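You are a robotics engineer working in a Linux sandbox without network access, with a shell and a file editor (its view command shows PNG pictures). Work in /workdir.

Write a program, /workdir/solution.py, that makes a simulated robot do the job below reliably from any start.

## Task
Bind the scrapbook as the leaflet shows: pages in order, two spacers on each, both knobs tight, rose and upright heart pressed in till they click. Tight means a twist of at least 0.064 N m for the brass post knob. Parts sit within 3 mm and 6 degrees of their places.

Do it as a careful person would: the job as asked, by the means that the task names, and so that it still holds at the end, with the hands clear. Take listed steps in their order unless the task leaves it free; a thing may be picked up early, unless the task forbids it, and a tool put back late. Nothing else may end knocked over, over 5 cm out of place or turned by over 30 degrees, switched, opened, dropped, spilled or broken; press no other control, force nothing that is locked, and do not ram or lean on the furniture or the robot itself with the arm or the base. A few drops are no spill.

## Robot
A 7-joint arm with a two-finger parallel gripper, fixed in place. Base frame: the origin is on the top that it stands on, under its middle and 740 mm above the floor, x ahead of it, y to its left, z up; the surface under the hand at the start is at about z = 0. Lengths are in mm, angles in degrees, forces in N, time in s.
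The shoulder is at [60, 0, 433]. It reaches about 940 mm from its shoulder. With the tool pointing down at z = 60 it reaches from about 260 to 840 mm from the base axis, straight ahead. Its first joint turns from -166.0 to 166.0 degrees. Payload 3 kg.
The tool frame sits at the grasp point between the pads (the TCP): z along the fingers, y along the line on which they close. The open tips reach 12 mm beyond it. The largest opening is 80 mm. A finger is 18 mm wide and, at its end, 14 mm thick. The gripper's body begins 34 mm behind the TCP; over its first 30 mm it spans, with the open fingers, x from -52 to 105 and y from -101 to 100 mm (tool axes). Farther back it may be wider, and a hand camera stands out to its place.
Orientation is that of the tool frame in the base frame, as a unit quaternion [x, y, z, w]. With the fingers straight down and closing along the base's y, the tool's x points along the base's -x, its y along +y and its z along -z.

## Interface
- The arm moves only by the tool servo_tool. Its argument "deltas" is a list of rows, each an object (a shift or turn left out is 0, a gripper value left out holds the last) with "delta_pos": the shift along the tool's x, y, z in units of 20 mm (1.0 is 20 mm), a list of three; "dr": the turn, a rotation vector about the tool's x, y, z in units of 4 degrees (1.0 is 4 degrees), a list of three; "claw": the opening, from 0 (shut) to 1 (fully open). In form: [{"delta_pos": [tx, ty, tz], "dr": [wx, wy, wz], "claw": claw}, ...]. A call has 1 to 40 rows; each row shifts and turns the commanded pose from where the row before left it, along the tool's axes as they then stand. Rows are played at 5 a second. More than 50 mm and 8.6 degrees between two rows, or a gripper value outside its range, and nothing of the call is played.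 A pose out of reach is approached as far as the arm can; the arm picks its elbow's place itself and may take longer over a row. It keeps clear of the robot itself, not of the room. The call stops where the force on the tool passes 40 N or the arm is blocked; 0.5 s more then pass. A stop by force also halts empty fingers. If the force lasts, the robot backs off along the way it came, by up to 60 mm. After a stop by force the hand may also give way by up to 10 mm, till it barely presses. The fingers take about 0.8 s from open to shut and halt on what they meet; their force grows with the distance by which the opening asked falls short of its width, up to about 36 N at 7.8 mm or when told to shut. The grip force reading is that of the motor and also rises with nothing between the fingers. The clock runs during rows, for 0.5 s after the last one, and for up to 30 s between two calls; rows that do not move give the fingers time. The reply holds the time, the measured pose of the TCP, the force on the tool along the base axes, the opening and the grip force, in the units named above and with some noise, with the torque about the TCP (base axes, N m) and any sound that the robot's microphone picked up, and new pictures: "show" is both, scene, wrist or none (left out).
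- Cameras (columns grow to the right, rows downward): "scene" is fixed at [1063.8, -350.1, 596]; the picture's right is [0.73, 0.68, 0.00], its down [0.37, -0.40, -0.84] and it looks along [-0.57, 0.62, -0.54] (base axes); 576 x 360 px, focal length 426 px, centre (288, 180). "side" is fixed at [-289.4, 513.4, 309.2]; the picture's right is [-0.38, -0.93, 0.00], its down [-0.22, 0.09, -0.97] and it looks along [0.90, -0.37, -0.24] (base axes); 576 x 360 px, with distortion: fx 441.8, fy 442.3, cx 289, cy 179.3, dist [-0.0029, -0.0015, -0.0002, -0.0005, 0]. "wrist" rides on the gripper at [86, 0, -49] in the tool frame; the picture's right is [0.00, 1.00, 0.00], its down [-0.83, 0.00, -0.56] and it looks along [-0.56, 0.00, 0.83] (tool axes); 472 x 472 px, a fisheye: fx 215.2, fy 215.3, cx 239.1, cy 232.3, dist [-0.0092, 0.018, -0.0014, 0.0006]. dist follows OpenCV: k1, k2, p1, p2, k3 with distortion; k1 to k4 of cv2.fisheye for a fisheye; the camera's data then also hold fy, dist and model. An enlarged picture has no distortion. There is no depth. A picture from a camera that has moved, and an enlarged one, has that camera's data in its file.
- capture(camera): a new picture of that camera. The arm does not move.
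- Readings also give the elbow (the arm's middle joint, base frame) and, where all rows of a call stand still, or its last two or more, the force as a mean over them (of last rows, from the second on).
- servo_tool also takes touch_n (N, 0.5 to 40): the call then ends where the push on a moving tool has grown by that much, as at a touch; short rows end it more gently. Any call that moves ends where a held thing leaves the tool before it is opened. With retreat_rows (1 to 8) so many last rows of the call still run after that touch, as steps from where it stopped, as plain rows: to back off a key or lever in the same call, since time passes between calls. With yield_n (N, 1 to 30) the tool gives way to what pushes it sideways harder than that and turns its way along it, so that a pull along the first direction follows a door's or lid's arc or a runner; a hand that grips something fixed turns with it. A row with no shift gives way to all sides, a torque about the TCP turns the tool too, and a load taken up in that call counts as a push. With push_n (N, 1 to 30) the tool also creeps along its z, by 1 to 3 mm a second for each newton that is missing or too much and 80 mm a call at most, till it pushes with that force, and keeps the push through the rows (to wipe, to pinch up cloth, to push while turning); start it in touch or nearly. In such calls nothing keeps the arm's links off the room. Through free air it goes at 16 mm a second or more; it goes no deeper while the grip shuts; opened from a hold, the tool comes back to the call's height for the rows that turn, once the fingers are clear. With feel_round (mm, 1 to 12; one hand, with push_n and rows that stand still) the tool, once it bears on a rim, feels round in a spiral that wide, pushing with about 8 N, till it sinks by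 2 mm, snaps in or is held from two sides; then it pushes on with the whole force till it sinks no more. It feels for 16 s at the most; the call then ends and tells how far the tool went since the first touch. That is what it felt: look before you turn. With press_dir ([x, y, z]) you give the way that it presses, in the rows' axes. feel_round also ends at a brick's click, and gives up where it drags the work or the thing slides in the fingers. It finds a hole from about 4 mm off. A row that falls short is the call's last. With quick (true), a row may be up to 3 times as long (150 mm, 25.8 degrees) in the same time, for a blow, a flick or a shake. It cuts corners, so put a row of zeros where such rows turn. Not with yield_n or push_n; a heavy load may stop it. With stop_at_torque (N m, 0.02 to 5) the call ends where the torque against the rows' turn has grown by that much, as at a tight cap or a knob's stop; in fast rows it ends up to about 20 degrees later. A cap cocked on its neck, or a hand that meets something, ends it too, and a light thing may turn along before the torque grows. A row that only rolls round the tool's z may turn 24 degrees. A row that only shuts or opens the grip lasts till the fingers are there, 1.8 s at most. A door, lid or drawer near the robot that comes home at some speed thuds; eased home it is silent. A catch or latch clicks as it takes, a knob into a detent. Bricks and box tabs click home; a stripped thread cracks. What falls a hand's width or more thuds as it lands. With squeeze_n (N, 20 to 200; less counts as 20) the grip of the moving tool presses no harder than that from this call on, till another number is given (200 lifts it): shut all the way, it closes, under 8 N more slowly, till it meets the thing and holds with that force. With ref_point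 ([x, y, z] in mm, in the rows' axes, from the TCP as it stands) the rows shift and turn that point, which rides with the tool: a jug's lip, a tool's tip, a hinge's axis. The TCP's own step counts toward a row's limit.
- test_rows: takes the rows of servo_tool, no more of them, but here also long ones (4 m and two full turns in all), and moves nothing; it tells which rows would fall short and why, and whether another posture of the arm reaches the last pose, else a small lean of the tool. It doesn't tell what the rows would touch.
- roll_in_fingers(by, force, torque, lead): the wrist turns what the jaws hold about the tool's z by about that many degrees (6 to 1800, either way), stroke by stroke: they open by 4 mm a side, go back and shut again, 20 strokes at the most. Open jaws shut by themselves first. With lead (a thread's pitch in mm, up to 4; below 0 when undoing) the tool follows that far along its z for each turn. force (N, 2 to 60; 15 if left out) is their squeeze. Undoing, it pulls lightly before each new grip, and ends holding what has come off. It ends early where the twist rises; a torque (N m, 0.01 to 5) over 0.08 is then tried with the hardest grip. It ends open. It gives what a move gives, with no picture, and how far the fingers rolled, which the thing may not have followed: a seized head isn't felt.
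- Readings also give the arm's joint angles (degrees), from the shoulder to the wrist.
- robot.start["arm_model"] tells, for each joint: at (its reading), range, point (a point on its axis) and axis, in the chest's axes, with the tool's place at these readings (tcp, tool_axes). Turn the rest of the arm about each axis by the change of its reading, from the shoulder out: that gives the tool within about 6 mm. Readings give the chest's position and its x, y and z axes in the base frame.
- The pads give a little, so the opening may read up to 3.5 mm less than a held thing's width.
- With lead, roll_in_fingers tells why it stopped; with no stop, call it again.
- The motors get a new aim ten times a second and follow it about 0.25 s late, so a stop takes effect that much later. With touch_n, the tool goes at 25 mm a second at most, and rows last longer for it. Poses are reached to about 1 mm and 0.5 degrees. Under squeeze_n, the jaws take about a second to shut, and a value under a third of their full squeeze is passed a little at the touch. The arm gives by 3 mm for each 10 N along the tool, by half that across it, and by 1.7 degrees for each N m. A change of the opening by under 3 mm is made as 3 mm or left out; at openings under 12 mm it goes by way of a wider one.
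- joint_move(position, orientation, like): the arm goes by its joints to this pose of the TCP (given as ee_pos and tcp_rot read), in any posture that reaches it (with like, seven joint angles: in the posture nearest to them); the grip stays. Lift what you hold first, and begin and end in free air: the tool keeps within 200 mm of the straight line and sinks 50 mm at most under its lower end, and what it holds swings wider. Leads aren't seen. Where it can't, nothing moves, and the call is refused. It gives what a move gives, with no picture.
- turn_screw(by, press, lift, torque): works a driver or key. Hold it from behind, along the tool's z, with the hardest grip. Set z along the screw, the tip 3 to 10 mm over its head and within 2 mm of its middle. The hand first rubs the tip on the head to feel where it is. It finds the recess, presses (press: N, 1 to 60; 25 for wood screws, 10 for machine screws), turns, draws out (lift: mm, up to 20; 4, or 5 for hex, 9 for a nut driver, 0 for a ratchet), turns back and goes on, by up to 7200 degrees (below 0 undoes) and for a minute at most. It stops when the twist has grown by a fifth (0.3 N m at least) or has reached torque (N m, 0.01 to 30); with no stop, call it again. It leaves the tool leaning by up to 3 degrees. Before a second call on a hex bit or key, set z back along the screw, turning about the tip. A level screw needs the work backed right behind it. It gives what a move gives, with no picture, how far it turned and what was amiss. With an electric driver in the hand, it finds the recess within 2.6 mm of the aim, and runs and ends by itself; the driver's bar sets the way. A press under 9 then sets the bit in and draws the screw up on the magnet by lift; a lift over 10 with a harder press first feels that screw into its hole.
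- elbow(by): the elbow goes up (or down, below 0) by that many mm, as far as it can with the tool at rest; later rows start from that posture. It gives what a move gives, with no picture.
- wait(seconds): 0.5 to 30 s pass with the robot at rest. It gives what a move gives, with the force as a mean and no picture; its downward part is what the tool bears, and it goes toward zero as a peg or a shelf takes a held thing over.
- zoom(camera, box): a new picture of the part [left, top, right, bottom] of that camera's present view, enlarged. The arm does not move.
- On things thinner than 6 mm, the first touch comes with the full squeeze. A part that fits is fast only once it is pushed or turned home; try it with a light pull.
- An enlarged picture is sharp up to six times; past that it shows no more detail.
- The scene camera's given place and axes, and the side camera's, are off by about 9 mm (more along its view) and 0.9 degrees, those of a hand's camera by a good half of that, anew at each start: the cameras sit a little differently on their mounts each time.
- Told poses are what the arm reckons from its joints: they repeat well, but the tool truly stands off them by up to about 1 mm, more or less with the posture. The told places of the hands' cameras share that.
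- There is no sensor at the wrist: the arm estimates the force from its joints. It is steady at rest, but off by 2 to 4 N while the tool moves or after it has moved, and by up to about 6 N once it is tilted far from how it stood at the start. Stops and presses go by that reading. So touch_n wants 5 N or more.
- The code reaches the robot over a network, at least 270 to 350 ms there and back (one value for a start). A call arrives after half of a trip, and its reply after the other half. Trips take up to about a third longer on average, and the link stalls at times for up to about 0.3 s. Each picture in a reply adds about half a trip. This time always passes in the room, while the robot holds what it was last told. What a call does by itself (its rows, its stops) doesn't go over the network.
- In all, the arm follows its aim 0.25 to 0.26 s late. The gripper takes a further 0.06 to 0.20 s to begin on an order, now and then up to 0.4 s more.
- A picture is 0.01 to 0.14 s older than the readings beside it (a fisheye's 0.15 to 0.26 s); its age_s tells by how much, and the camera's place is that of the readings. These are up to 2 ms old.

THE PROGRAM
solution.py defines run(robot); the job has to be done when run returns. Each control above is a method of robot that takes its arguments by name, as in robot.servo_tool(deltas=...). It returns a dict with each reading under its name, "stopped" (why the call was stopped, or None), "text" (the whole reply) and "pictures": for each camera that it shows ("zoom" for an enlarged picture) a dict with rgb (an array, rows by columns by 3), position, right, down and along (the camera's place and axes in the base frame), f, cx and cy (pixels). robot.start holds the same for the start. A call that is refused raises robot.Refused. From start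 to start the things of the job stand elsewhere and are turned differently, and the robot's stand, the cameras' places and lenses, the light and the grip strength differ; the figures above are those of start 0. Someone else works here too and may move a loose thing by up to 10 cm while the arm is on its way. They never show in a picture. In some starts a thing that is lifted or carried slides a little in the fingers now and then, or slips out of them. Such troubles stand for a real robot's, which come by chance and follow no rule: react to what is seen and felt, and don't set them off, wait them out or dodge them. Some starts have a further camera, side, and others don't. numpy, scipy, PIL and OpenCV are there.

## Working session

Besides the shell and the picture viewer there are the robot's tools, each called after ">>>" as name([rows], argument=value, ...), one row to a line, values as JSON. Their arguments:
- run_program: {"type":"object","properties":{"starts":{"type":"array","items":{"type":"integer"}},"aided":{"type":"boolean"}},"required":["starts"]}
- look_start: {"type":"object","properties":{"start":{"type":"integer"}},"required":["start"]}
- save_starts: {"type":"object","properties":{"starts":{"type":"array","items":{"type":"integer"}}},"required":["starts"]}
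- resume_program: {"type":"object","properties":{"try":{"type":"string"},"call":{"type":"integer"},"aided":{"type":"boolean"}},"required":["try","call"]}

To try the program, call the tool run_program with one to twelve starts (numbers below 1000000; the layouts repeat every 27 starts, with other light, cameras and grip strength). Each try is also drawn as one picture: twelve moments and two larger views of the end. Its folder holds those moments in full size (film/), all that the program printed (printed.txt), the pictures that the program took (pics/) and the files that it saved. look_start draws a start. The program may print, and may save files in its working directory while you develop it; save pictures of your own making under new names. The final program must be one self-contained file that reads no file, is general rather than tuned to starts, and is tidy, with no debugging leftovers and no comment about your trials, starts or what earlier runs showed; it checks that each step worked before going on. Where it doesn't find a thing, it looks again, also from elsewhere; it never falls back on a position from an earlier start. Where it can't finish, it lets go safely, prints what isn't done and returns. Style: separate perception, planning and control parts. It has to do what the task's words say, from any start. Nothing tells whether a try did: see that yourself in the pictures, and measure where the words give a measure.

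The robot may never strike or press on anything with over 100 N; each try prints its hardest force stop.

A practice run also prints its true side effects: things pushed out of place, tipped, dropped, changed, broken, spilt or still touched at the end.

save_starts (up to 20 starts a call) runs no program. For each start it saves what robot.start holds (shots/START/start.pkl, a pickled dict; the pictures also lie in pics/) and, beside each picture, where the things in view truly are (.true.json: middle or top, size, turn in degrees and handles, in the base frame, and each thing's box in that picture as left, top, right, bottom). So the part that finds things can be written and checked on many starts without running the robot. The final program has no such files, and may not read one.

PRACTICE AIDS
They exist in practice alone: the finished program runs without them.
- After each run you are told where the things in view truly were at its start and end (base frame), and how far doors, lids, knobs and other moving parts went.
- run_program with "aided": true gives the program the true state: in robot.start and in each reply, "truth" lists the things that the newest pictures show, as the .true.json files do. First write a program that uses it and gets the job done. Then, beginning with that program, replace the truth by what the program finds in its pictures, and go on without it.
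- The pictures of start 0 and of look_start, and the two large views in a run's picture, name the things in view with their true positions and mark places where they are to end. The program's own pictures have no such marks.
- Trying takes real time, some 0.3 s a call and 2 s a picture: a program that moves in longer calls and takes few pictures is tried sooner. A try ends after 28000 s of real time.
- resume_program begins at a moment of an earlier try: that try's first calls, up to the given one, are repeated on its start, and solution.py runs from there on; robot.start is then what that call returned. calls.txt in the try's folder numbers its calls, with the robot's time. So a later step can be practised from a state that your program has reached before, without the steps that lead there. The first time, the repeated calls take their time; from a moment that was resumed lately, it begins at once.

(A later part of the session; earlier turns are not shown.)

```bash
cd /workdir/runs; grep -v '^  #' 013_start1/log.txt | cut -c1-200; for s in 3 9; do echo "--- $s"; grep -v '^  #\|^> survey\|find_book\|sharpen\|take_stock\|recognise' 013_start$s/log.txt | sed 's/< is_there//; s/< choose_pick/    pick/; s/part at//; s/z-axis/ax/' | cut -c1-170; done
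```

```text
< find_book [475.0, 140.0, 11.0] t0.0 y0.0 (3.6s)
< sharpen_book [474.0, 141.6, 12.1] t0.5 y0.3 0.79 (1.2s)
< sharpen_book [468.3, 144.3, 9.9] t0.6 y0.0 0.88 (1.2s)
< measure_book True [471.3, 145.4, 10.9] t0.0 y-0.0 mount [0.79 3.48 1.11] [0.39 0.4  0.37] (2.4s)
> survey 
< take_stock leaflet [48.4, 216.2, -10.9] t0.2 y0.0 pink page [270, 261, 18] t0; green page [805, 118, 17] t0; yellow page [270, 133, 18] t0; blue page [830, 288, 17] t0; front cover [520, 265, 19] t1
--- 3
< measure_book True [521.7, 94.0, 11.2] t0.0 y0.1 mount [-1.28 -6.49 -3.51] [ 0.48  0.21 -0.02] (2.4s)
===== spacer [436.   1.   6.] 1.2595444917678833
 True spacer [436.5, -27.3, 5.0] t2.6 y-61.9 [0.68, 0.73] 
    pick cost 1.6 w16  [0.0, -0.0, 9.2] ax [0.0, -0.0] grasp [436.8, -27.1, 14.2] h-92 p2 tw271 drop [521.7, 122.0, 46.1] h-75 p0 tw270 
===== spacer [671. -83.   6.] 1.5571292638778687
 True spacer [670.3, -81.7, 4.2] t3.0 y-1.1 [0.69, 0.74] 
    pick cost 1.8 w16  [0.0, -0.0, 9.2] ax [0.0, -0.0] grasp [670.6, -82.1, 13.3] h-56 p-3 tw312 drop [521.7, 122.0, 45.9] h-30 p0 tw315 
===== knob [682.  29.  21.] 2.3082947731018066
 True knob [681.0, 29.8, 20.0] t1.9 y-36.4 [0.84, 0.63] 
    pick cost 0.1 w22  [0.0, -0.0, 6.0] ax [0.0, -0.0] grasp [680.9, 29.6, 26.0] h-96 p-2 tw261 drop [521.7, 122.0, 82.8] h-90 p0 tw255 
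===== green page [838.  -5.  16.] None
 True green page [883.7, 34.0, 15.0] t7.9 y-140.7 [0.83, 0.86] 
    pick cost 3.1 w66  [-54.19, -0.0, 38.54] ax [-20.0, -0.0] grasp [834.3, -8.9, 26.7] h-141 p-25 tw225 drop [585.8, 94.1, 51.3] h0 p-20 tw351 
===== knob [698. 109.  21.] 2.3914875984191895
 True knob [698.0, 110.1, 15.7] t168.8 y177.0 [0.85, 0.56] 
    pick cost 7.7 w22  [-3.85, -0.0, 9.81] ax [-25.0, -0.0] grasp [697.8, 108.7, 26.2] h-99 p14 tw247 drop [445.7, 83.8, 30.3] h-120 p-35 tw244 (3.0s)
===== blue page [864. 216.  18.] None
 True blue page [911.8, 253.4, 10.7] t0.1 y-141.9 [0.86, 0.83] 
    pick cost 6.3 w66  [-62.65, -0.0, 41.61] ax [-20.0, -0.0] grasp [854.3, 208.3, 28.4] h-142 p-20 tw206 drop [594.8, 94.1, 72.1] h0 p-20 tw351 
===== knob [755. 212.  21.] 2.7039194107055664
 True heart [757.4, 215.7, 16.8] t42.8 y170.9 [0.81, 0.66] 
    pick cost 3.1 w24  [-4.0, 0.0, 10.49] ax [37.0, -0.0] grasp [757.2, 210.6, 26.8] h-99 p-6 tw246 drop [581.7, 112.1, 87.6] h90 p37 tw92 
===== rose [679. 177.  29.] 2.220972776412964
 True rose [682.2, 177.4, 29.4] t148.8 y-27.9 [0.49, 0.56] 
    pick cost 6.3 w35  [-5.04, -0.0, -1.86] ax [46.0, -0.0] grasp [678.0, 178.5, 26.3] h165 p-15 tw147 drop [494.3, -106.3, 19.8] h120 p46 tw145 
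===== front cover [582. 220.  20.] None
 True front cover [522.1, 220.2, 11.4] t0.4 y0.1 [0.82, 0.84] 
    pick cost 0.1 w66  [60.0, -0.0, 17.2] ax [-0.0, 0.0] grasp [582.3, 220.2, 28.1] h-180 p0 tw157 drop [581.7, 94.1, 82.0] h-180 p0 tw170 
===== spacer [485. 286.   6.] 2.1680474281311035
 True spacer [483.0, 285.7, 8.5] t58.3 y88.1 [0.88, 0.76] 
    pick cost 6.1 w16  [6.0, -0.0, 9.2] ax [-73.0, -0.0] grasp [483.1, 289.2, 18.9] h-91 p-15 tw239 drop [427.4, 68.3, 30.1] h-120 p-33 tw246 
===== spacer [428. 273.  17.] 2.2707455158233643
 True spacer [427.0, 272.3, 15.5] t0.9 y-119.5 [0.64, 0.8] 
 False spacer [403.0, 289.1, 10.8] t94.8 y-141.3 [0.27, 0.33] 
    pick cost 2.7 w16  [0.0, -0.0, 10.5] ax [-7.0, -0.0] grasp [427.4, 271.2, 25.9] h-75 p-6 tw252 drop [521.7, 120.8, 46.0] h-90 p-7 tw258 (1.6s)
===== spacer [464. 181.  17.] 1.694072961807251
 True spacer [462.6, 181.2, 15.6] t4.1 y-121.2 [0.69, 0.75] 
 True spacer [427.6, 164.0, 16.1] t5.1 y-136.9 [0.67, 0.75] 
    pick cost 2.3 w16  [3.0, -0.0, 9.2] ax [0.0, -0.0] grasp [463.1, 183.5, 25.0] h-98 p-4 tw239 drop [522.5, 124.9, 46.1] h-105 p0 tw240 (1.8s)
===== spacer [275. 289.   6.] 2.354264497756958
 True spacer [275.9, 288.6, 4.7] t0.7 y-179.2 [0.63, 0.75] 
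    pick cost 4.0 w16  [6.0, -0.0, 9.2] ax [-7.0, -0.0] grasp [276.0, 293.4, 14.6] h-89 p-7 tw220 drop [524.1, 126.2, 46.7] h-120 p-7 tw227 (2.9s)
===== pink page [320. 209.  19.] None
 True pink page [259.7, 210.4, 12.0] t0.5 y0.1 [0.87, 0.73] 
    pick cost 0.1 w66  [60.0, -0.0, 15.6] ax [-0.0, 0.0] grasp [319.9, 210.5, 27.1] h-180 p0 tw141 drop [581.7, 94.1, 38.8] h-180 p0 tw170 
===== yellow page [290.  95.  18.] None
 True yellow page [349.4, 103.8, 11.0] t0.2 y-172.2 [0.87, 0.84] 
    pick cost 3.3 w66  [-58.57, -0.0, -2.51] ax [20.0, -0.0] grasp [294.1, 96.2, 28.9] h-172 p20 tw169 drop [577.6, 94.1, 61.7] h0 p20 tw348 
--- 9
< measure_book True [422.6, 144.9, 10.9] t0.0 y0.2 mount [-1.26  3.42 -1.03] [ 0.17  0.19 -0.19] (2.6s)
===== spacer [366. 142.  17.] 1.890315294265747
 True spacer [379.6, 177.4, 14.5] t5.9 y-32.5 [0.56, 0.59] 
 True spacer [365.5, 142.8, 15.3] t2.4 y-0.6 [0.65, 0.68] 
    pick cost 2.3 w16  [0.0, -0.0, 9.2] ax [-7.0, -0.0] grasp [364.9, 142.3, 24.5] h-151 p-5 tw185 drop [421.7, 172.1, 45.7] h-135 p-7 tw201 (1.2s)
===== yellow page [221. 132.  17.] None
 True yellow page [160.6, 132.8, 10.7] t0.1 y0.2 [0.75, 0.89] 
    pick cost 4.1 w66  [42.13, -0.0, 46.89] ax [31.0, 0.0] grasp [220.9, 133.0, 29.3] h-180 p31 tw154 drop [482.8, 145.1, 62.2] h-180 p31 tw165 
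===== spacer [367.  -8.   6.] 1.5300397872924805
 True spacer [366.0, -6.9, 4.6] t2.5 y-115.3 [0.58, 0.65] 
    pick cost 1.6 w16  [0.0, -0.0, 9.2] ax [0.0, -0.0] grasp [366.4, -6.8, 13.8] h-175 p3 tw186 drop [422.5, 172.9, 45.7] h-150 p0 tw185 
===== spacer [485.   5.   6.] 1.34402596950531
 True spacer [483.5, 5.1, 4.6] t2.0 y160.2 [0.6, 0.67] 
    pick cost 1.7 w16  [0.0, -0.0, 9.2] ax [0.0, -0.0] grasp [483.8, 5.1, 13.8] h175 p2 tw175 drop [422.5, 172.9, 45.8] h-165 p0 tw170 
===== green page [741.  60.  18.] None
 True green page [765.1, 115.0, 10.9] t0.3 y-114.2 [0.75, 0.84] 
    pick cost 0.5 w66  [-60.0, -0.0, 15.6] ax [0.0, -0.0] grasp [740.4, 60.2, 26.2] h-114 p-0 tw241 drop [482.6, 145.1, 48.9] h0 p0 tw341 
===== knob [600. 160.  21.] 2.1039395332336426
 True knob [599.0, 160.8, 15.3] t171.7 y168.9 [0.84, 0.67] 
    pick cost 7.7 w22  [-3.85, -0.0, 9.81] ax [-25.0, -0.0] grasp [598.6, 160.1, 25.8] h-115 p17 tw225 drop [609.4, 135.3, 30.0] h-120 p-35 tw237 (3.1s)
===== knob [824. 225.  10.] 2.6467459201812744
 True knob [823.0, 225.2, 11.2] t26.7 y35.0 [0.69, 0.53] 
    pick cost 4.8 w22  [4.56, -0.0, 6.61] ax [-46.0, -0.0] grasp [825.0, 226.1, 19.0] h-179 p-20 tw161 drop [548.9, -75.3, 19.8] h150 p-30 tw153 (1.1s)
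===== rose [611. 212.  29.] 2.4430084228515625
 False rose [605.0, 212.8, 18.4] t37.2 y12.7 [0.4, 0.4] 
===== blue page [745. 294.  19.] None
 True blue page [743.8, 234.2, 10.9] t0.2 y89.2 [0.8, 0.86] 
    pick cost 0.9 w66  [60.0, -0.0, 15.6] ax [-0.0, 0.0] grasp [744.6, 294.2, 26.5] h-91 p0 tw246 drop [482.6, 145.1, 69.7] h-180 p0 tw161 
===== knob [666. 271.  21.] 2.2205238342285156
 True heart [667.0, 268.2, 16.8] t46.9 y20.5 [0.72, 0.53] 
    pick cost 1.7 w24  [4.0, -0.0, 10.49] ax [-37.0, 0.0] grasp [665.4, 273.7, 26.4] h-69 p10 tw263 drop [482.5, 163.0, 87.3] h-90 p-37 tw265 
===== front cover [483. 271.  19.] None
 True front cover [422.4, 270.7, 10.5] t0.1 y0.2 [0.79, 0.81] 
    pick cost 0.1 w66  [-60.0, -0.0, 17.2] ax [0.0, -0.0] grasp [482.4, 270.8, 27.6] h0 p-0 tw328 drop [482.6, 145.1, 81.7] h0 p0 tw341 
===== spacer [375. 230.  17.] 1.7249672412872314
 True spacer [374.0, 230.2, 15.3] t1.6 y-52.5 [0.66, 0.63] 
    pick cost 1.7 w16  [0.0, -0.0, 9.2] ax [0.0, -0.0] grasp [373.8, 230.3, 24.5] h-8 p1 tw315 drop [422.5, 172.9, 45.8] h-15 p0 tw320 
===== spacer [322. 300.  17.] 2.012990713119507
 True spacer [322.7, 301.0, 15.3] t2.0 y-30.1 [0.62, 0.67] 
 False spacer [320.2, 316.8, 14.4] t53.6 y125.7 [0.19, 0.37] 
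    pick cost 4.5 w16  [-6.0, -0.0, 9.2] ax [0.0, -0.0] grasp [324.1, 295.5, 24.7] h-75 p2 tw236 drop [420.9, 167.1, 45.8] h-105 p0 tw230 (2.2s)
===== spacer [346. 263.  17.] 1.709601640701294
 True spacer [345.7, 262.9, 14.9] t1.9 y1.0 [0.63, 0.65] 
    pick cost 1.6 w16  [0.0, -0.0, 9.2] ax [0.0, -0.0] grasp [345.4, 263.0, 24.1] h-29 p2 tw287 drop [422.5, 172.9, 45.8] h-45 p0 tw290 
===== spacer [266. 344.   6.] 1.9639347791671753
 True spacer [264.4, 342.4, 6.8] t89.1 y9.2 [0.93, 0.67] 
    pick cost 6.1 w16  [6.0, -0.0, 9.2] ax [73.0, -0.0] grasp [265.1, 345.2, 17.4] h-104 p-18 tw200 drop [600.1, 16.8, 15.3] h-150 p33 tw204 
===== pink page [221. 260.  18.] None
 True pink page [160.5, 260.8, 10.6] t0.1 y0.1 [0.74, 0.83] 
    pick cost 0.8 w66  [-60.0, -0.0, 15.6] ax [0.0, -0.0] grasp [220.5, 260.9, 26.1] h0 p-0 tw302 drop [482.6, 145.1, 38.5] h0 p0 tw341 
```

```bash
cd /workdir; ls; wc -l src/*.py; cat src/a_head.py src/b_kit.py
```

```text
dev
pics
runs
shots
solution.py
src
start0
tmp
  156 src/a_head.py
  237 src/b_kit.py
  138 src/c_view.py
  114 src/d_fit.py
  296 src/e_find.py
  259 src/f_plan.py
  124 src/g_arm.py
  385 src/h_job.py
 1709 total
"""Binds the scrapbook: four pages with two spacers each, front cover, two knobs, rose and heart.

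Lengths are in mm, angles in degrees, forces in N. A pose is a 4 x 4 matrix in the base frame.
The file has five parts: geometry and the kit's measures, perception, planning, control, the job.
"""
import functools
import itertools
from collections import namedtuple
from dataclasses import dataclass

import cv2
import numpy as np
from scipy.spatial import ConvexHull
from scipy.spatial.transform import Rotation

cv2.setNumThreads(1)


class Trouble(Exception):
    """A step did not work out; the caller may look again and try anew."""


# ======================================================================================
# Geometry
# ======================================================================================

X, Y, UP = np.eye(3)


def unit(v):
    v = np.asarray(v, float)
    return v / (np.linalg.norm(v, axis=-1, keepdims=True) + 1e-12)


def wrap(degrees):
    return (degrees + 180.0) % 360.0 - 180.0


def bearing(v):
    return float(np.degrees(np.arctan2(v[1], v[0])))


def angle(a, b):
    return float(np.degrees(np.arccos(np.clip(unit(a) @ unit(b), -1, 1))))


def spin(axis, degrees):
    return cv2.Rodrigues(np.asarray(axis, float) * np.radians(degrees))[0]


def turn_between(a, b):
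    """The shortest rotation that takes direction a to direction b."""
    axis = np.cross(a, b)
    if np.linalg.norm(axis) < 1e-9:
        axis = np.cross(a, X if abs(a[0]) < 0.9 else Y)
    return spin(unit(axis), angle(a, b))


def pose(axes=np.eye(3), at=(0, 0, 0)):
    matrix = np.eye(4)
    matrix[:3, :3], matrix[:3, 3] = axes, at
    return matrix


def level_pose(at, yaw):
    return pose(spin(UP, yaw), at)


def apply(matrix, points):
    return np.asarray(points, float) @ matrix[:3, :3].T + matrix[:3, 3]


def shifted(matrix, by):
    return pose(matrix[:3, :3], matrix[:3, 3] + by)


def raised(matrix, by):
    return shifted(matrix, by * UP)


def backed(hand, by):
    """The hand drawn back along its own fingers."""
    return shifted(hand, -by * hand[:3, 2])


def at_height(point, eye, height):
    """Where the line of sight from the eye through a point reaches a height."""
    return eye + (point - eye) * (eye[2] - height) / (eye[2] - point[2])


def level_distance(a, b):
    return float(np.hypot(a[0] - b[0], a[1] - b[1]))


def tilt(matrix):
    return angle(matrix[:3, 2], UP)


def yaw(matrix):
    return bearing(matrix[:3, 0])


def apart(a, b):
    """Distance and angle between two poses."""
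    turn = np.linalg.norm(Rotation.from_matrix(a[:3, :3].T @ b[:3, :3]).as_rotvec(degrees=True))
    return float(np.linalg.norm(a[:3, 3] - b[:3, 3])), float(turn)


def hand_axes(heading, pitch=0.0):
    """Fingers down, camera side towards the heading; a pitch above 0 lifts the camera side."""
    return spin(UP, heading) @ np.diag([1.0, -1.0, -1.0]) @ spin(Y, pitch)


def heading_of(hand):
    return bearing((hand[0, 0] - hand[1, 1], hand[1, 0] + hand[0, 1]))


def pitch_of(hand):
    return float(np.degrees(np.arcsin(np.clip(hand[2, 0], -1, 1))))


def line(a, b, step, turn_step, turn=None):
    """Poses from a (left out) to b on a straight line; turn says which way round the hand goes."""
    turn = wrap(heading_of(b) - heading_of(a)) if turn is None else turn
    lean = Rotation.from_matrix(spin(UP, -turn) @ b[:3, :3] @ a[:3, :3].T).as_rotvec(degrees=True)
    shift = b[:3, 3] - a[:3, 3]
    count = int(np.ceil(max(np.linalg.norm(shift) / step,
                            np.hypot(turn, np.linalg.norm(lean)) / turn_step, 1)))
    return [pose(spin(UP, turn * t) @ spin(lean, t) @ a[:3, :3], a[:3, 3] + t * shift)
            for t in np.arange(1, count + 1) / count]


def ring(radius, z, count=24, at=(0.0, 0.0)):
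    turn = np.arange(count) * 2 * np.pi / count
    return np.c_[at[0] + radius * np.cos(turn), at[1] + radius * np.sin(turn), np.full(count, z)]


def rectangle(x0, x1, y0, y1, z):
    return np.array([[x0, y0, z], [x1, y0, z], [x1, y1, z], [x0, y1, z]], float)


def lattice(x0, x1, y0, y1, z, step):
    xs, ys = (np.linspace(a, b, int(abs(b - a) / step) + 2) for a, b in ((x0, x1), (y0, y1)))
    return np.array([[x, y, z] for x in xs for y in ys])


def along(corners, step, closed=True):
    """Evenly spread points on a polygon, and the polygon's direction at each."""
    corners = np.vstack([corners, corners[:1]]) if closed else np.asarray(corners, float)
    sides = np.diff(corners, axis=0)
    ends = np.cumsum(np.linalg.norm(sides, axis=1))
    count = max(2, int(ends[-1] / step))
    spots = (np.arange(count) + 0.5) * ends[-1] / count
    side = np.searchsorted(ends, spots)
    way = unit(sides[side])
    return corners[side + 1] - way * (ends[side] - spots)[:, None], way


# ======================================================================================
# Measures of the hand and of the kit
# ======================================================================================

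def box(x0, x1, y0, y1, z0, z1):
    return np.array([x0, y0, z0], float), np.array([x1, y1, z1], float)


SHOULDER = np.array([60.0, 0.0, 433.0])
CAMERA_ON_HAND = pose(spin(UP, 90) @ spin(X, -34.2), (86, 0, -49))
FIELD_COSINE = np.cos(np.radians(63))
FULL_OPENING, TIP = 80.0, 12.0
BODY_BOXES = [box(-22, 22, -101, 101, -60, -34), box(-32, 32, -104, 104, -104, -60),
              box(-53, -30, -35, 35, -95, -43), box(74, 110, -14, 14, -90, -45),
              box(30, 80, -7, 7, -100, -65), box(-45, 45, -95, 95, -150, -100)]


def finger_boxes(narrow, wide):
    """The room that both fingers take up between two openings, in the tool's axes."""
    boxes = []
    for half, thick, back, front in ((9, 14, -9, TIP), (10, 27, -34, -7)):
        boxes += [box(-half, half, narrow / 2, wide / 2 + thick, back, front),
                  box(-half, half, -wide / 2 - thick, -narrow / 2, back, front)]
    return boxes


# How the tones (light, yellow, red) drop from the inside of an edge to its outside.
ANY, LIGHTER, GOLDEN = np.zeros(3), np.array([1.0, 0, 0]), np.array([0, 1.8, 0.7])


def edges(corners, step, cue=ANY, closed=True, foot=False):
    """Rows of point, direction, surface normal and cue along a counter-clockwise polygon.

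    The polygon lies on a top face, or at the foot of a wall.
    """
    points, ways = along(corners, step, closed)
    normals = np.cross(ways, UP) if foot else np.tile(UP, (len(points), 1))
    return np.c_[points, ways, normals, np.tile(cue, (len(points), 1))]


def turned(rows, matrix):
    """Edge rows moved by a pose."""
    axes = matrix[:3, :3].T
    return np.c_[apply(matrix, rows[:, :3]), rows[:, 3:6] @ axes, rows[:, 6:9] @ axes, rows[:, 9:]]


class Shape:
    """What a thing looks like: edges on its faces, and the outlines of convex bodies.

    A stretch of outline longer than the gap only bridges a hollow, and is no edge.
    """

    def __init__(self, marks=(), bodies=(), cue=ANY, step=1.2, gap=np.inf):
        self.marks = np.vstack([np.zeros((0, 12)), *marks])
        self.bodies, self.cue, self.step, self.gap = bodies, cue, step, gap

    def edges_seen_from(self, eye):
        facing = np.sum(unit(eye - self.marks[:, :3]) * self.marks[:, 6:9], axis=1) > 0.2
        rows = [self.marks[facing]]
        for body in self.bodies:
            local = (body - eye) @ turn_between(UP, unit(eye - body.mean(0)))
            flat = (local[:, :2] / local[:, 2:] * local[:, 2].mean()).astype(np.float32)
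            first = cv2.convexHull(flat, clockwise=False, returnPoints=False)[:, 0]
            second = np.roll(first, -1)
            spans = np.linalg.norm(flat[second] - flat[first], axis=1)
            spots = np.arange(self.step / 2, spans.sum(), self.step)
            side = np.minimum(np.searchsorted(spans.cumsum(), spots), len(spans) - 1)
            ways = body[second[side]] - body[first[side]]
            points = body[second[side]] - ways * ((spans.cumsum()[side] - spots) / spans[side])[:, None]
            outline = np.c_[points, unit(ways), 0 * ways, np.tile(self.cue, (len(ways), 1))]
            rows.append(outline[spans[side] < self.gap])
        return np.vstack(rows)


def lathe(*profile, at=(0.0, 0.0)):
    """Points of a round body, from pairs of radius and height."""
    return np.vstack([ring(radius, z, at=at) for radius, z in profile])


FLIPPED = pose(spin(Y, 180))

# The book's frame lies on the mat midway between the posts; x runs to the tabs, y to the leaflet.
# A sheet's frame lies likewise on its underside, midway between its holes.
MAT_TOP, POST_TOP, POST_Y = 11.0, 66.0, 28.0
POST_SIDES = (('upper', POST_Y), ('lower', -POST_Y))
PAGE_THICK, COVER_THICK, BLOCK_THICK, SPACER_THICK, KNOB_HALF = 2.4, 4.0, 8.0, 8.0, 8.0
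SOCKET_TOP = 2 * (COVER_THICK + BLOCK_THICK) + 4 * (PAGE_THICK + SPACER_THICK)
BLOCK = (37, 83, -33, 33)
CARD = (42.35, 77.65, -27.6, 27.6)
PAGE = (-11.9, 107.9, -44.8, 44.8)
COVER = (-14.9, 110.9, -47.9, 47.9)
JIG = (-23.7, 119.7, -56.7, 56.7)
SPINE_X = 16.0
SOCKETS = {'heart': (60.0, 21.1), 'rose': (60.0, -12.0)}


def block_edges(thick):
    top = thick + BLOCK_THICK
    return [edges(rectangle(*CARD, top), 4, LIGHTER), edges(rectangle(*BLOCK, top), 4),
            edges(rectangle(*BLOCK, thick), 4, foot=True)]


def sheet_edges(outline, thick):
    holes = [edges(ring(3.35, thick, at=(0, y)), 2, -LIGHTER) for y in (-POST_Y, POST_Y)]
    return [*block_edges(thick), *holes, edges(rectangle(*outline, thick), 4),
            edges(rectangle(*outline, 0), 6, foot=True)]


def spine_edge(z):
    return edges([[SPINE_X, -44, z], [SPINE_X, 44, z]], 3, closed=False)


POSTS = [lathe((2.85, 13), (2.85, POST_TOP - 1), (2, POST_TOP), at=(0, y)) for y in (-POST_Y, POST_Y)]
BOOK_SHAPE = Shape([*block_edges(COVER_THICK), spine_edge(COVER_THICK), edges(rectangle(*JIG, 6.2), 4),
                    edges(rectangle(-15.9, 111.9, -48.9, 48.9, 6), 4, -LIGHTER)], POSTS, GOLDEN, 2.5)
PAGE_SHAPE = Shape([*sheet_edges(PAGE, PAGE_THICK), spine_edge(PAGE_THICK)])
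COVER_SHAPE = Shape(sheet_edges(COVER, COVER_THICK) + [
    edges(ring(radius, COVER_THICK + BLOCK_THICK, at=at), 2, cue)
    for at in SOCKETS.values() for radius, cue in ((2.2, -LIGHTER), (3.6, GOLDEN))])

# Spacer and knob have their frame in their middle; heart and rose have it where the pin begins.
SPACER_BODY = lathe((7.5, -4), (8, -3.5), (8, 3.5), (7.5, 4))
SPACER_FACE = np.vstack([edges(ring(7.55, 4), 1.5), edges(ring(4.3, 4), 1.5),
                         edges(ring(3.5, 3.3), 1.5)])
SPACER_SHAPE = Shape([SPACER_FACE, turned(SPACER_FACE, FLIPPED)], [SPACER_BODY])
KNOB_BODY = lathe((10.8, -8), (10.8, 2.5), (10.05, 5.9), (5, 7.3))
KNOB_SHAPE = Shape([edges(ring(10.05, 5.9), 2), edges(ring(10.8, 2.5), 2, foot=True),
                    turned(np.vstack([edges(ring(10.8, 8), 2), edges(ring(3, 8), 1.5)]), FLIPPED)],
                   [KNOB_BODY], GOLDEN)
HEART_HALF = np.array([[0, -10.3], [2, -9.1], [4, -7.8], [6, -6.2], [8, -4.3], [10, -1.7], [11.3, 0.7],
                       [11.9, 2.4], [12.1, 4], [11.7, 6.3], [10.5, 8.3], [8.7, 9.7], [6.2, 10.3],
                       [4, 9.9], [2, 8.6], [0, 6.3]])
HEART_RIM = np.c_[np.vstack([HEART_HALF, HEART_HALF[-2:0:-1] * [-1, 1]]), np.zeros(30)]
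HEART_BODY = np.vstack([HEART_RIM, HEART_RIM + 8 * UP])
HEART_SHAPE = Shape([edges(HEART_RIM + 8 * UP, 1.5), turned(edges(HEART_RIM, 1.5), FLIPPED)],
                    [HEART_BODY], GOLDEN, gap=9)
PIN = lathe((1.2, -8), (2.15, -7), (2.15, 0))
STAND_BODY = lathe((8, 0), (6, 13))
STAND_SHAPE = Shape([edges(ring(6, 13), 1.5), edges(ring(2.5, 12.5), 1.2, -LIGHTER)], [STAND_BODY])
STANDS = [pose(at=(176, y, 0)) for y in (80, 145)]
ROSE_BODY = lathe((6, 0), (17.5, 6), (17, 11), (7, 15))
MAT = (-291.5, 387.5, -84.5, 185.5)

# The leaflet's frame lies on the table, in the middle of the line where its face would meet it.
LEAFLET_LEAN = pose(spin(X, 60))
LEAFLET_FACE = apply(LEAFLET_LEAN, rectangle(-210, 210, 4, 301, 0))
LEAFLET_SHAPE = Shape([turned(edges([[-210, 150, 0], [-210, 4, 0], [210, 4, 0], [210, 150, 0]], 6,
                                    closed=False), LEAFLET_LEAN)])
ROBOT_STAND = np.vstack([rectangle(-250, 150, -131, 220, z) for z in (0, 101)])

# Colours, to draw what a thing looks like from above.
BROWN, TEAL, WOOD, TAN = (150, 125, 108), (150, 172, 160), (235, 190, 150), (215, 182, 145)
BEIGE, CREAM, WHITE, PRINT = (240, 222, 195), (235, 220, 195), (250, 244, 230), (220, 120, 135)
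CARD_PATCHES = [(rectangle(*CARD, 0), WHITE), (ring(8, 0, at=(60, 1)), PRINT)]
AROUND_JIG = rectangle(-40, 136, -72, 68, 0)
BOOK_PATCHES = [(rectangle(-120, 220, -130, 190, 0), TEAL), (rectangle(-120, 220, *MAT[2:], 0), BROWN),
                (rectangle(*JIG, 0), WOOD), (rectangle(*COVER, 0), TAN),
                (rectangle(COVER[0], SPINE_X, *COVER[2:], 0), BEIGE), *CARD_PATCHES]


@dataclass(eq=False)
class Kind:
    """A kind of part: how it looks, how much room it takes, how it may lie and how it is held."""

    name: str
    shape: Shape
    solids: list  # convex bodies; the fingers take the first
    middle: np.ndarray
    depths: tuple  # how far beyond the TCP its middle may sit in the fingers, best first
    headings: tuple = (0,)  # of the hand on the part; a round part needs only one
    leans: tuple = ((0, 0),)  # how it may rest, as pairs of tilt and direction; the usual one first
    cue: str = ''  # which tone gives a small part away
    patches: list = None  # how a sheet looks from above
    squeeze: float = 200

    def __post_init__(self):
        self.middle = np.array(self.middle, float)
        self.points = np.vstack(self.solids)
        self.radius = np.linalg.norm(self.points - self.middle, axis=1).max()
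        self.round, self.sheet = len(self.headings) == 1, self.patches is not None


def slab(outline, bottom, top):
    return np.vstack([rectangle(*outline, bottom), rectangle(*outline, top)])


BEYOND_BOARD = slab((555, 700, -120, 200), -MAT_TOP, 40)  # other people's things lie there


def sheet(name, shape, outlines, thick, patches):
    solids = [slab(BLOCK, thick, thick + BLOCK_THICK)] + [slab(one, 0, thick) for one in outlines]
    return Kind(name, shape, solids, (60, 0, thick + BLOCK_THICK / 2), (9.2, 10.5, 12),
                (0, 180, 90, 270), patches=patches)


def page(colour_name, colour, tab_y):
    tab = (PAGE[1], 120, tab_y - 10, tab_y + 10)
    return sheet(colour_name + ' page', PAGE_SHAPE, [PAGE, tab], PAGE_THICK,
                 [(rectangle(*PAGE, 0), colour), (rectangle(*tab, 0), colour),
                  (rectangle(PAGE[0], SPINE_X, *PAGE[2:], 0), BEIGE), *CARD_PATCHES])


PAGES = [page('pink', (235, 140, 160), -33), page('green', (160, 205, 170), -11),
         page('yellow', (250, 218, 120), 11), page('blue', (125, 160, 215), 33)]
FRONT_COVER = sheet('front cover', COVER_SHAPE, [COVER], COVER_THICK,
                    [(rectangle(*COVER, 0), CREAM), (rectangle(*BLOCK, 0), WHITE)])
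SHEETS = [*PAGES, FRONT_COVER]
SPACER = Kind('spacer', SPACER_SHAPE, [SPACER_BODY], (0, 0, 0), (9.2, 7.5, 10.5, 12), cue='light',
              leans=((0, 0), (30, 0), (58, 0), (90, 0)))
KNOB = Kind('knob', KNOB_SHAPE, [KNOB_BODY], (0, 0, -2), (8, 6, 9.5, 11), cue='yellow',
            leans=((0, 0), (35, 0), (90, 0), (135, 0), (180, 0)))
HEART = Kind('heart', HEART_SHAPE, [HEART_BODY, PIN], (0, 2, 4), (8.5, 7, 10, 11.5),
             (90, 270, 0, 180, 45, 135, 225, 315), cue='yellow',
             leans=((41, 90), (0, 0), (180, 0), (44, -40), (44, 220), (38, 20), (38, 160),
                    (90, 90), (90, -40), (90, 220)))
ROSE = Kind('rose', Shape([], [ROSE_BODY]), [ROSE_BODY, PIN], (0, 0, 7), (3, 5), cue='red',
            leans=((0, 0), (30, 0), (30, 120), (30, 240), (150, 0)), squeeze=20)
SMALL_PARTS = [SPACER, KNOB, HEART, ROSE]

Step = namedtuple('Step', 'name kind seat')


def leaflet_steps():
    """The leaflet's steps in their order, each with its part's seat in the book's frame."""
    steps, height = [], COVER_THICK + BLOCK_THICK
    for kind in PAGES:
        steps.append(Step(kind.name, kind, pose(at=(0, 0, height))))
        height += PAGE_THICK + SPACER_THICK
        steps += [Step(f'{side} spacer on the {kind.name}', SPACER,
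                       pose(at=(0, y, height - SPACER_THICK / 2))) for side, y in POST_SIDES]
    steps.append(Step('front cover', FRONT_COVER, pose(at=(0, 0, height))))
    height += COVER_THICK
    steps += [Step(f'{side} knob', KNOB, pose(at=(0, y, height + KNOB_HALF))) for side, y in POST_SIDES]
    return steps + [Step(kind.name, kind, pose(at=(*SOCKETS[kind.name], height + BLOCK_THICK)))
                    for kind in (HEART, ROSE)]
```

```bash
cd /workdir; cat src/c_view.py src/d_fit.py
```

```text
# ======================================================================================
# Perception
# ======================================================================================

def camera_pose(picture):
    u, _, v = np.linalg.svd(np.array([picture['right'], picture['down'], picture['along']]).T)
    return pose(u @ v, picture['position'])


def hand_pose(reply):
    return pose(Rotation.from_quat(reply['tcp_rot']).as_matrix(), reply['ee_pos'])


def tones(rgb):
    """Light, yellow and red as logarithms, so that exposure and colour cast only shift them."""
    red, green, blue = np.moveaxis(np.log(np.asarray(rgb, np.float32) + 14), -1, 0)
    return np.stack([(red + green + blue) / 3, green - blue, red - green], -1)


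class Mount:
    """How the wrist camera sits on the hand, with the measured error of the told place."""

    def __init__(self, lens):
        self.lens, self.error = lens, np.eye(4)

    def camera(self, hand):
        return hand @ CAMERA_ON_HAND @ self.error


def to_pixels(lens, camera, points):
    """Where base frame points fall in a picture; points behind the camera fall far outside."""
    local = (np.asarray(points, float) - camera[:3, 3]) @ camera[:3, :3]
    radius = np.hypot(local[..., 0], local[..., 1]) + 1e-9
    if lens.get('model') == 'fisheye':
        off_axis = np.arctan2(radius, local[..., 2])
        spread = off_axis * np.polyval([*lens['dist'][::-1], 1], off_axis ** 2)
    else:
        spread = radius / np.maximum(local[..., 2], 1e-3)
    focal = [lens['f'], lens.get('fy', lens['f'])]
    return local[..., :2] * (spread / radius)[..., None] * focal + [lens['cx'], lens['cy']]


def hidden_by_hand(hand, width, eye, points):
    """Which points have a finger or the gripper's body between them and the eye."""
    inverse = np.linalg.inv(hand)
    eye = apply(inverse, eye)
    way = apply(inverse, points) - eye + 1e-9
    hidden = np.zeros(way.shape[:-1], bool)
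    for low, high in finger_boxes(width + 5, width + 5) + BODY_BOXES[:1]:
        near, far = (low - 1.5 - eye) / way, (high + 1.5 - eye) / way
        enter, leave = np.minimum(near, far).max(-1), np.maximum(near, far).min(-1)
        hidden |= (enter < leave) & (enter < 1) & (leave > 0)
    return hidden


class View:
    """One picture of the wrist camera, plain or enlarged."""

    def __init__(self, picture, mount, width):
        self.lens, self.mount, self.width = picture, mount, width
        self.hand = camera_pose(picture) @ np.linalg.inv(CAMERA_ON_HAND)
        self.blurred = {0: tones(picture['rgb'])}

    @property
    def camera(self):
        return self.mount.camera(self.hand)

    @property
    def eye(self):
        return self.camera[:3, 3]

    def pixels(self, points):
        return to_pixels(self.lens, self.camera, points)

    def pixel_size(self, point):
        return np.linalg.norm(point - self.eye) / self.lens['f']

    def rays(self, pixels):
        """Base frame directions through pixels of an enlarged picture."""
        flat = (np.asarray(pixels, float) - [self.lens['cx'], self.lens['cy']]) / self.lens['f']
        return unit(np.concatenate([flat, np.ones_like(flat[..., :1])], -1)) @ self.camera[:3, :3].T

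    def sees(self, points):
        size = self.lens['rgb'].shape[1::-1]
        pixels = self.pixels(points)
        inside = ((pixels > 2) & (pixels < np.subtract(size, 2))).all(-1)
        inside &= unit(points - self.eye) @ self.camera[:3, 2] > FIELD_COSINE
        return inside & ~hidden_by_hand(self.hand, self.width, self.eye, points)

    def tones_at(self, points, blur=0):
        """The tones at a two-dimensional array of points."""
        if blur not in self.blurred:
            self.blurred[blur] = cv2.GaussianBlur(self.blurred[0], (0, 0), blur)
        pixels = (self.pixels(points) - 0.5).astype(np.float32)
        return cv2.remap(self.blurred[blur], pixels[..., 0], pixels[..., 1], cv2.INTER_LINEAR,
                         borderMode=cv2.BORDER_REPLICATE)


class Plan:
    """What the views show of a level plane, drawn from above; rows run along the frame's y."""

    def __init__(self, views, frame, x_range, y_range, step):
        self.frame, self.corner, self.step = frame, np.array([x_range[0], y_range[0]]), step
        xs, ys = np.meshgrid(np.arange(*x_range, step), np.arange(*y_range, step))
        self.points = apply(frame, np.dstack([xs, ys, np.zeros_like(xs)]))
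        self.tones = np.zeros(self.points.shape, np.float32)
        weights = np.zeros(xs.shape, np.float32)
        for view in views:
            steep = unit(view.eye - self.points)[..., 2]
            weight = (view.sees(self.points) * np.maximum(steep, 0.05) ** 30).astype(np.float32)
            self.tones += view.tones_at(self.points) * weight[..., None]
            weights += weight
        self.seen = weights > 0
        self.tones[self.seen] /= weights[self.seen][:, None]
        if self.seen.any():
            self.tones[~self.seen] = np.median(self.tones[self.seen], axis=0)

    def cells(self, points):
        return (apply(np.linalg.inv(self.frame), points)[..., :2] - self.corner) / self.step

    def point(self, column, row):
        return apply(self.frame, [*(self.corner + self.step * np.array([column, row])), 0])

    def shadow(self, solids, eye, grow):
        """The cells that convex solids hide from the eye."""
        hidden = np.zeros(self.seen.shape, np.uint8)
        for solid in solids:
            drop = np.maximum(eye[2] - solid[:, 2:], 5)
            cast = eye + (solid - eye) * (eye[2] - self.frame[2, 3]) / drop
            cv2.fillConvexPoly(hidden, cv2.convexHull(np.int32(np.round(self.cells(cast)))), 1)
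        return cv2.dilate(hidden, disc(grow / self.step)) > 0


def disc(radius):
    size = 2 * int(round(radius)) + 1
    return cv2.getStructuringElement(cv2.MORPH_ELLIPSE, (size, size))


def find_edges(shape, place, view, reach):
    """Searches the picture across each of the shape's edges, up to reach mm to either side.

    Gives the edge points, the direction searched, how far off the edge was found, and how
    distinct it is (0 to 1).
    """
    rows = turned(shape.edges_seen_from(apply(np.linalg.inv(place), view.eye)), place)
    rows = rows[view.sees(rows[:, :3])]
    if not len(rows):
        return np.zeros((0, 8))
    points, cues = rows[:, :3], rows[:, 9:]
    across = unit(np.cross(rows[:, 3:6], view.eye - points))
    pixel = view.pixel_size(place[:3, 3])
    spacing = max(0.6 * pixel, reach / 9)
    count = max(3, int(round(reach / spacing)))
    offsets = np.arange(-count - 3, count + 4) * spacing
    blur = 0.75 * 2 ** max(0, int(round(np.log2(spacing / pixel))))
    profile = view.tones_at(points[:, None] + offsets[:, None] * across[:, None], blur)
    drop = profile[:, :-4] - profile[:, 4:]
    strength = np.where(cues.any(1)[:, None], np.maximum(np.sum(drop * cues[:, None], -1), 0),
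                        np.linalg.norm(drop * [1.0, 1.5, 1.5], axis=-1))
    before, here, after = strength[:, :-2], strength[:, 1:-1], strength[:, 2:]
    offsets = offsets[3:-3]
    distinct = here ** 2 / (here ** 2 + FAINT_EDGE ** 2) * ((here >= before) & (here > after))
    best = np.argmax(distinct * here ** 0.3 * np.exp(-(offsets / offsets[-1]) ** 2), axis=1)
    before, here, after, distinct = (a[np.arange(len(best)), best]
                                     for a in (before, here, after, distinct))
    between = np.clip((after - before) / (2 * (2 * here - before - after) + 1e-9), -0.5, 0.5)
    return np.c_[points, across, offsets[best] + between * spacing, distinct]


FAINT_EDGE = 0.07
find_petal_tips = find_edges


def moved(place, twist):
    """A pose after a small shift (mm) and a turn (rad) about its own origin."""
    return pose(cv2.Rodrigues(twist[3:])[0] @ place[:3, :3], place[:3, 3] + twist[:3])


def twist_between(a, b):
    return np.r_[b[:3, 3] - a[:3, 3], cv2.Rodrigues(b[:3, :3] @ a[:3, :3].T)[0][:, 0]]


def slopes(found, about):
    """How the edge offsets change with a twist about a point."""
    return np.c_[found[:, 3:6], np.cross(found[:, :3] - about, found[:, 3:6])]


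def solve(slope, offsets, weights, scale, stiffness, pull):
    """Robust least squares, with springs that pull the unknowns towards given values."""
    step = np.zeros(slope.shape[1])
    for _ in range(4):
        weight = weights / (1 + ((offsets - slope @ step) / scale) ** 2) / (0.3 + scale) ** 2
        step = np.linalg.solve(slope.T @ (slope * weight[:, None]) + stiffness,
                               slope.T @ (weight * offsets) + stiffness @ pull)
    return step


def springs(shift, turn, axes=np.eye(3)):
    """Stiffness for a pose known to within so many mm and degrees along the given axes."""
    stiffness = np.zeros((6, 6))
    stiffness[:3, :3] = axes @ np.diag(np.ones(3) / np.square(shift)) @ axes.T
    stiffness[3:, 3:] = axes @ np.diag(np.ones(3) / np.radians(turn) ** 2) @ axes.T
    return stiffness


LOOSE = springs(6, 20)


def evidence(shape, place, view, reach):
    return (find_petal_tips if shape is ROSE.shape else find_edges)(shape, place, view, reach)


def agreement(shape, place, views, slack=0.4):
    """The share of the shape's edges that the pictures bear out."""
    hits, count = 0.0, 0
    for view in views:
        near = max(slack, 1.3 * view.pixel_size(place[:3, 3]))
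        found = evidence(shape, place, view, 2 * near)
        hits, count = hits + np.sum(found[:, 7] * np.exp(-(found[:, 6] / near) ** 2)), count + len(found)
    return float(hits / max(count, 20))


def fit(shape, place, views, reaches, stiffness=LOOSE, anchor=None):
    """Moves a pose till the shape lies on what the views show; springs tie it to the anchor."""
    for reach in reaches if views else ():
        found = np.vstack([evidence(shape, place, view, reach) for view in views])
        pull = np.zeros(6) if anchor is None else twist_between(place, anchor)
        place = moved(place, solve(slopes(found, place[:3, 3]), found[:, 6], found[:, 7],
                                   reach / 3, stiffness, pull))
    return place


def calibrate(mount, shape, place, views, reaches):
    """Finds the camera's error on its mount together with the pose of a thing that lies level."""
    level = level_pose(place[:3, 3], yaw(place))
    stiffness = np.zeros((12, 12))
    stiffness[:6, :6], stiffness[6:, 6:] = springs((30, 30, 0.1), (0.03, 0.03, 10)), springs(8, 1)
    for reach in reaches:
        rows, slope = [], []
        for view in views:
            found = find_edges(shape, place, view, reach)
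            by_camera = -slopes(found, view.eye) @ np.kron(np.eye(2), view.camera[:3, :3])
            rows.append(found)
            slope.append(np.c_[slopes(found, place[:3, 3]), by_camera])
        found = np.vstack(rows)
        pull = np.r_[twist_between(place, level), twist_between(mount.error, np.eye(4))]
        step = solve(np.vstack(slope), found[:, 6], found[:, 7], reach / 3, stiffness, pull)
        place = moved(place, step[:6])
        mount.error = mount.error @ moved(np.eye(4), step[6:])
    return place
```

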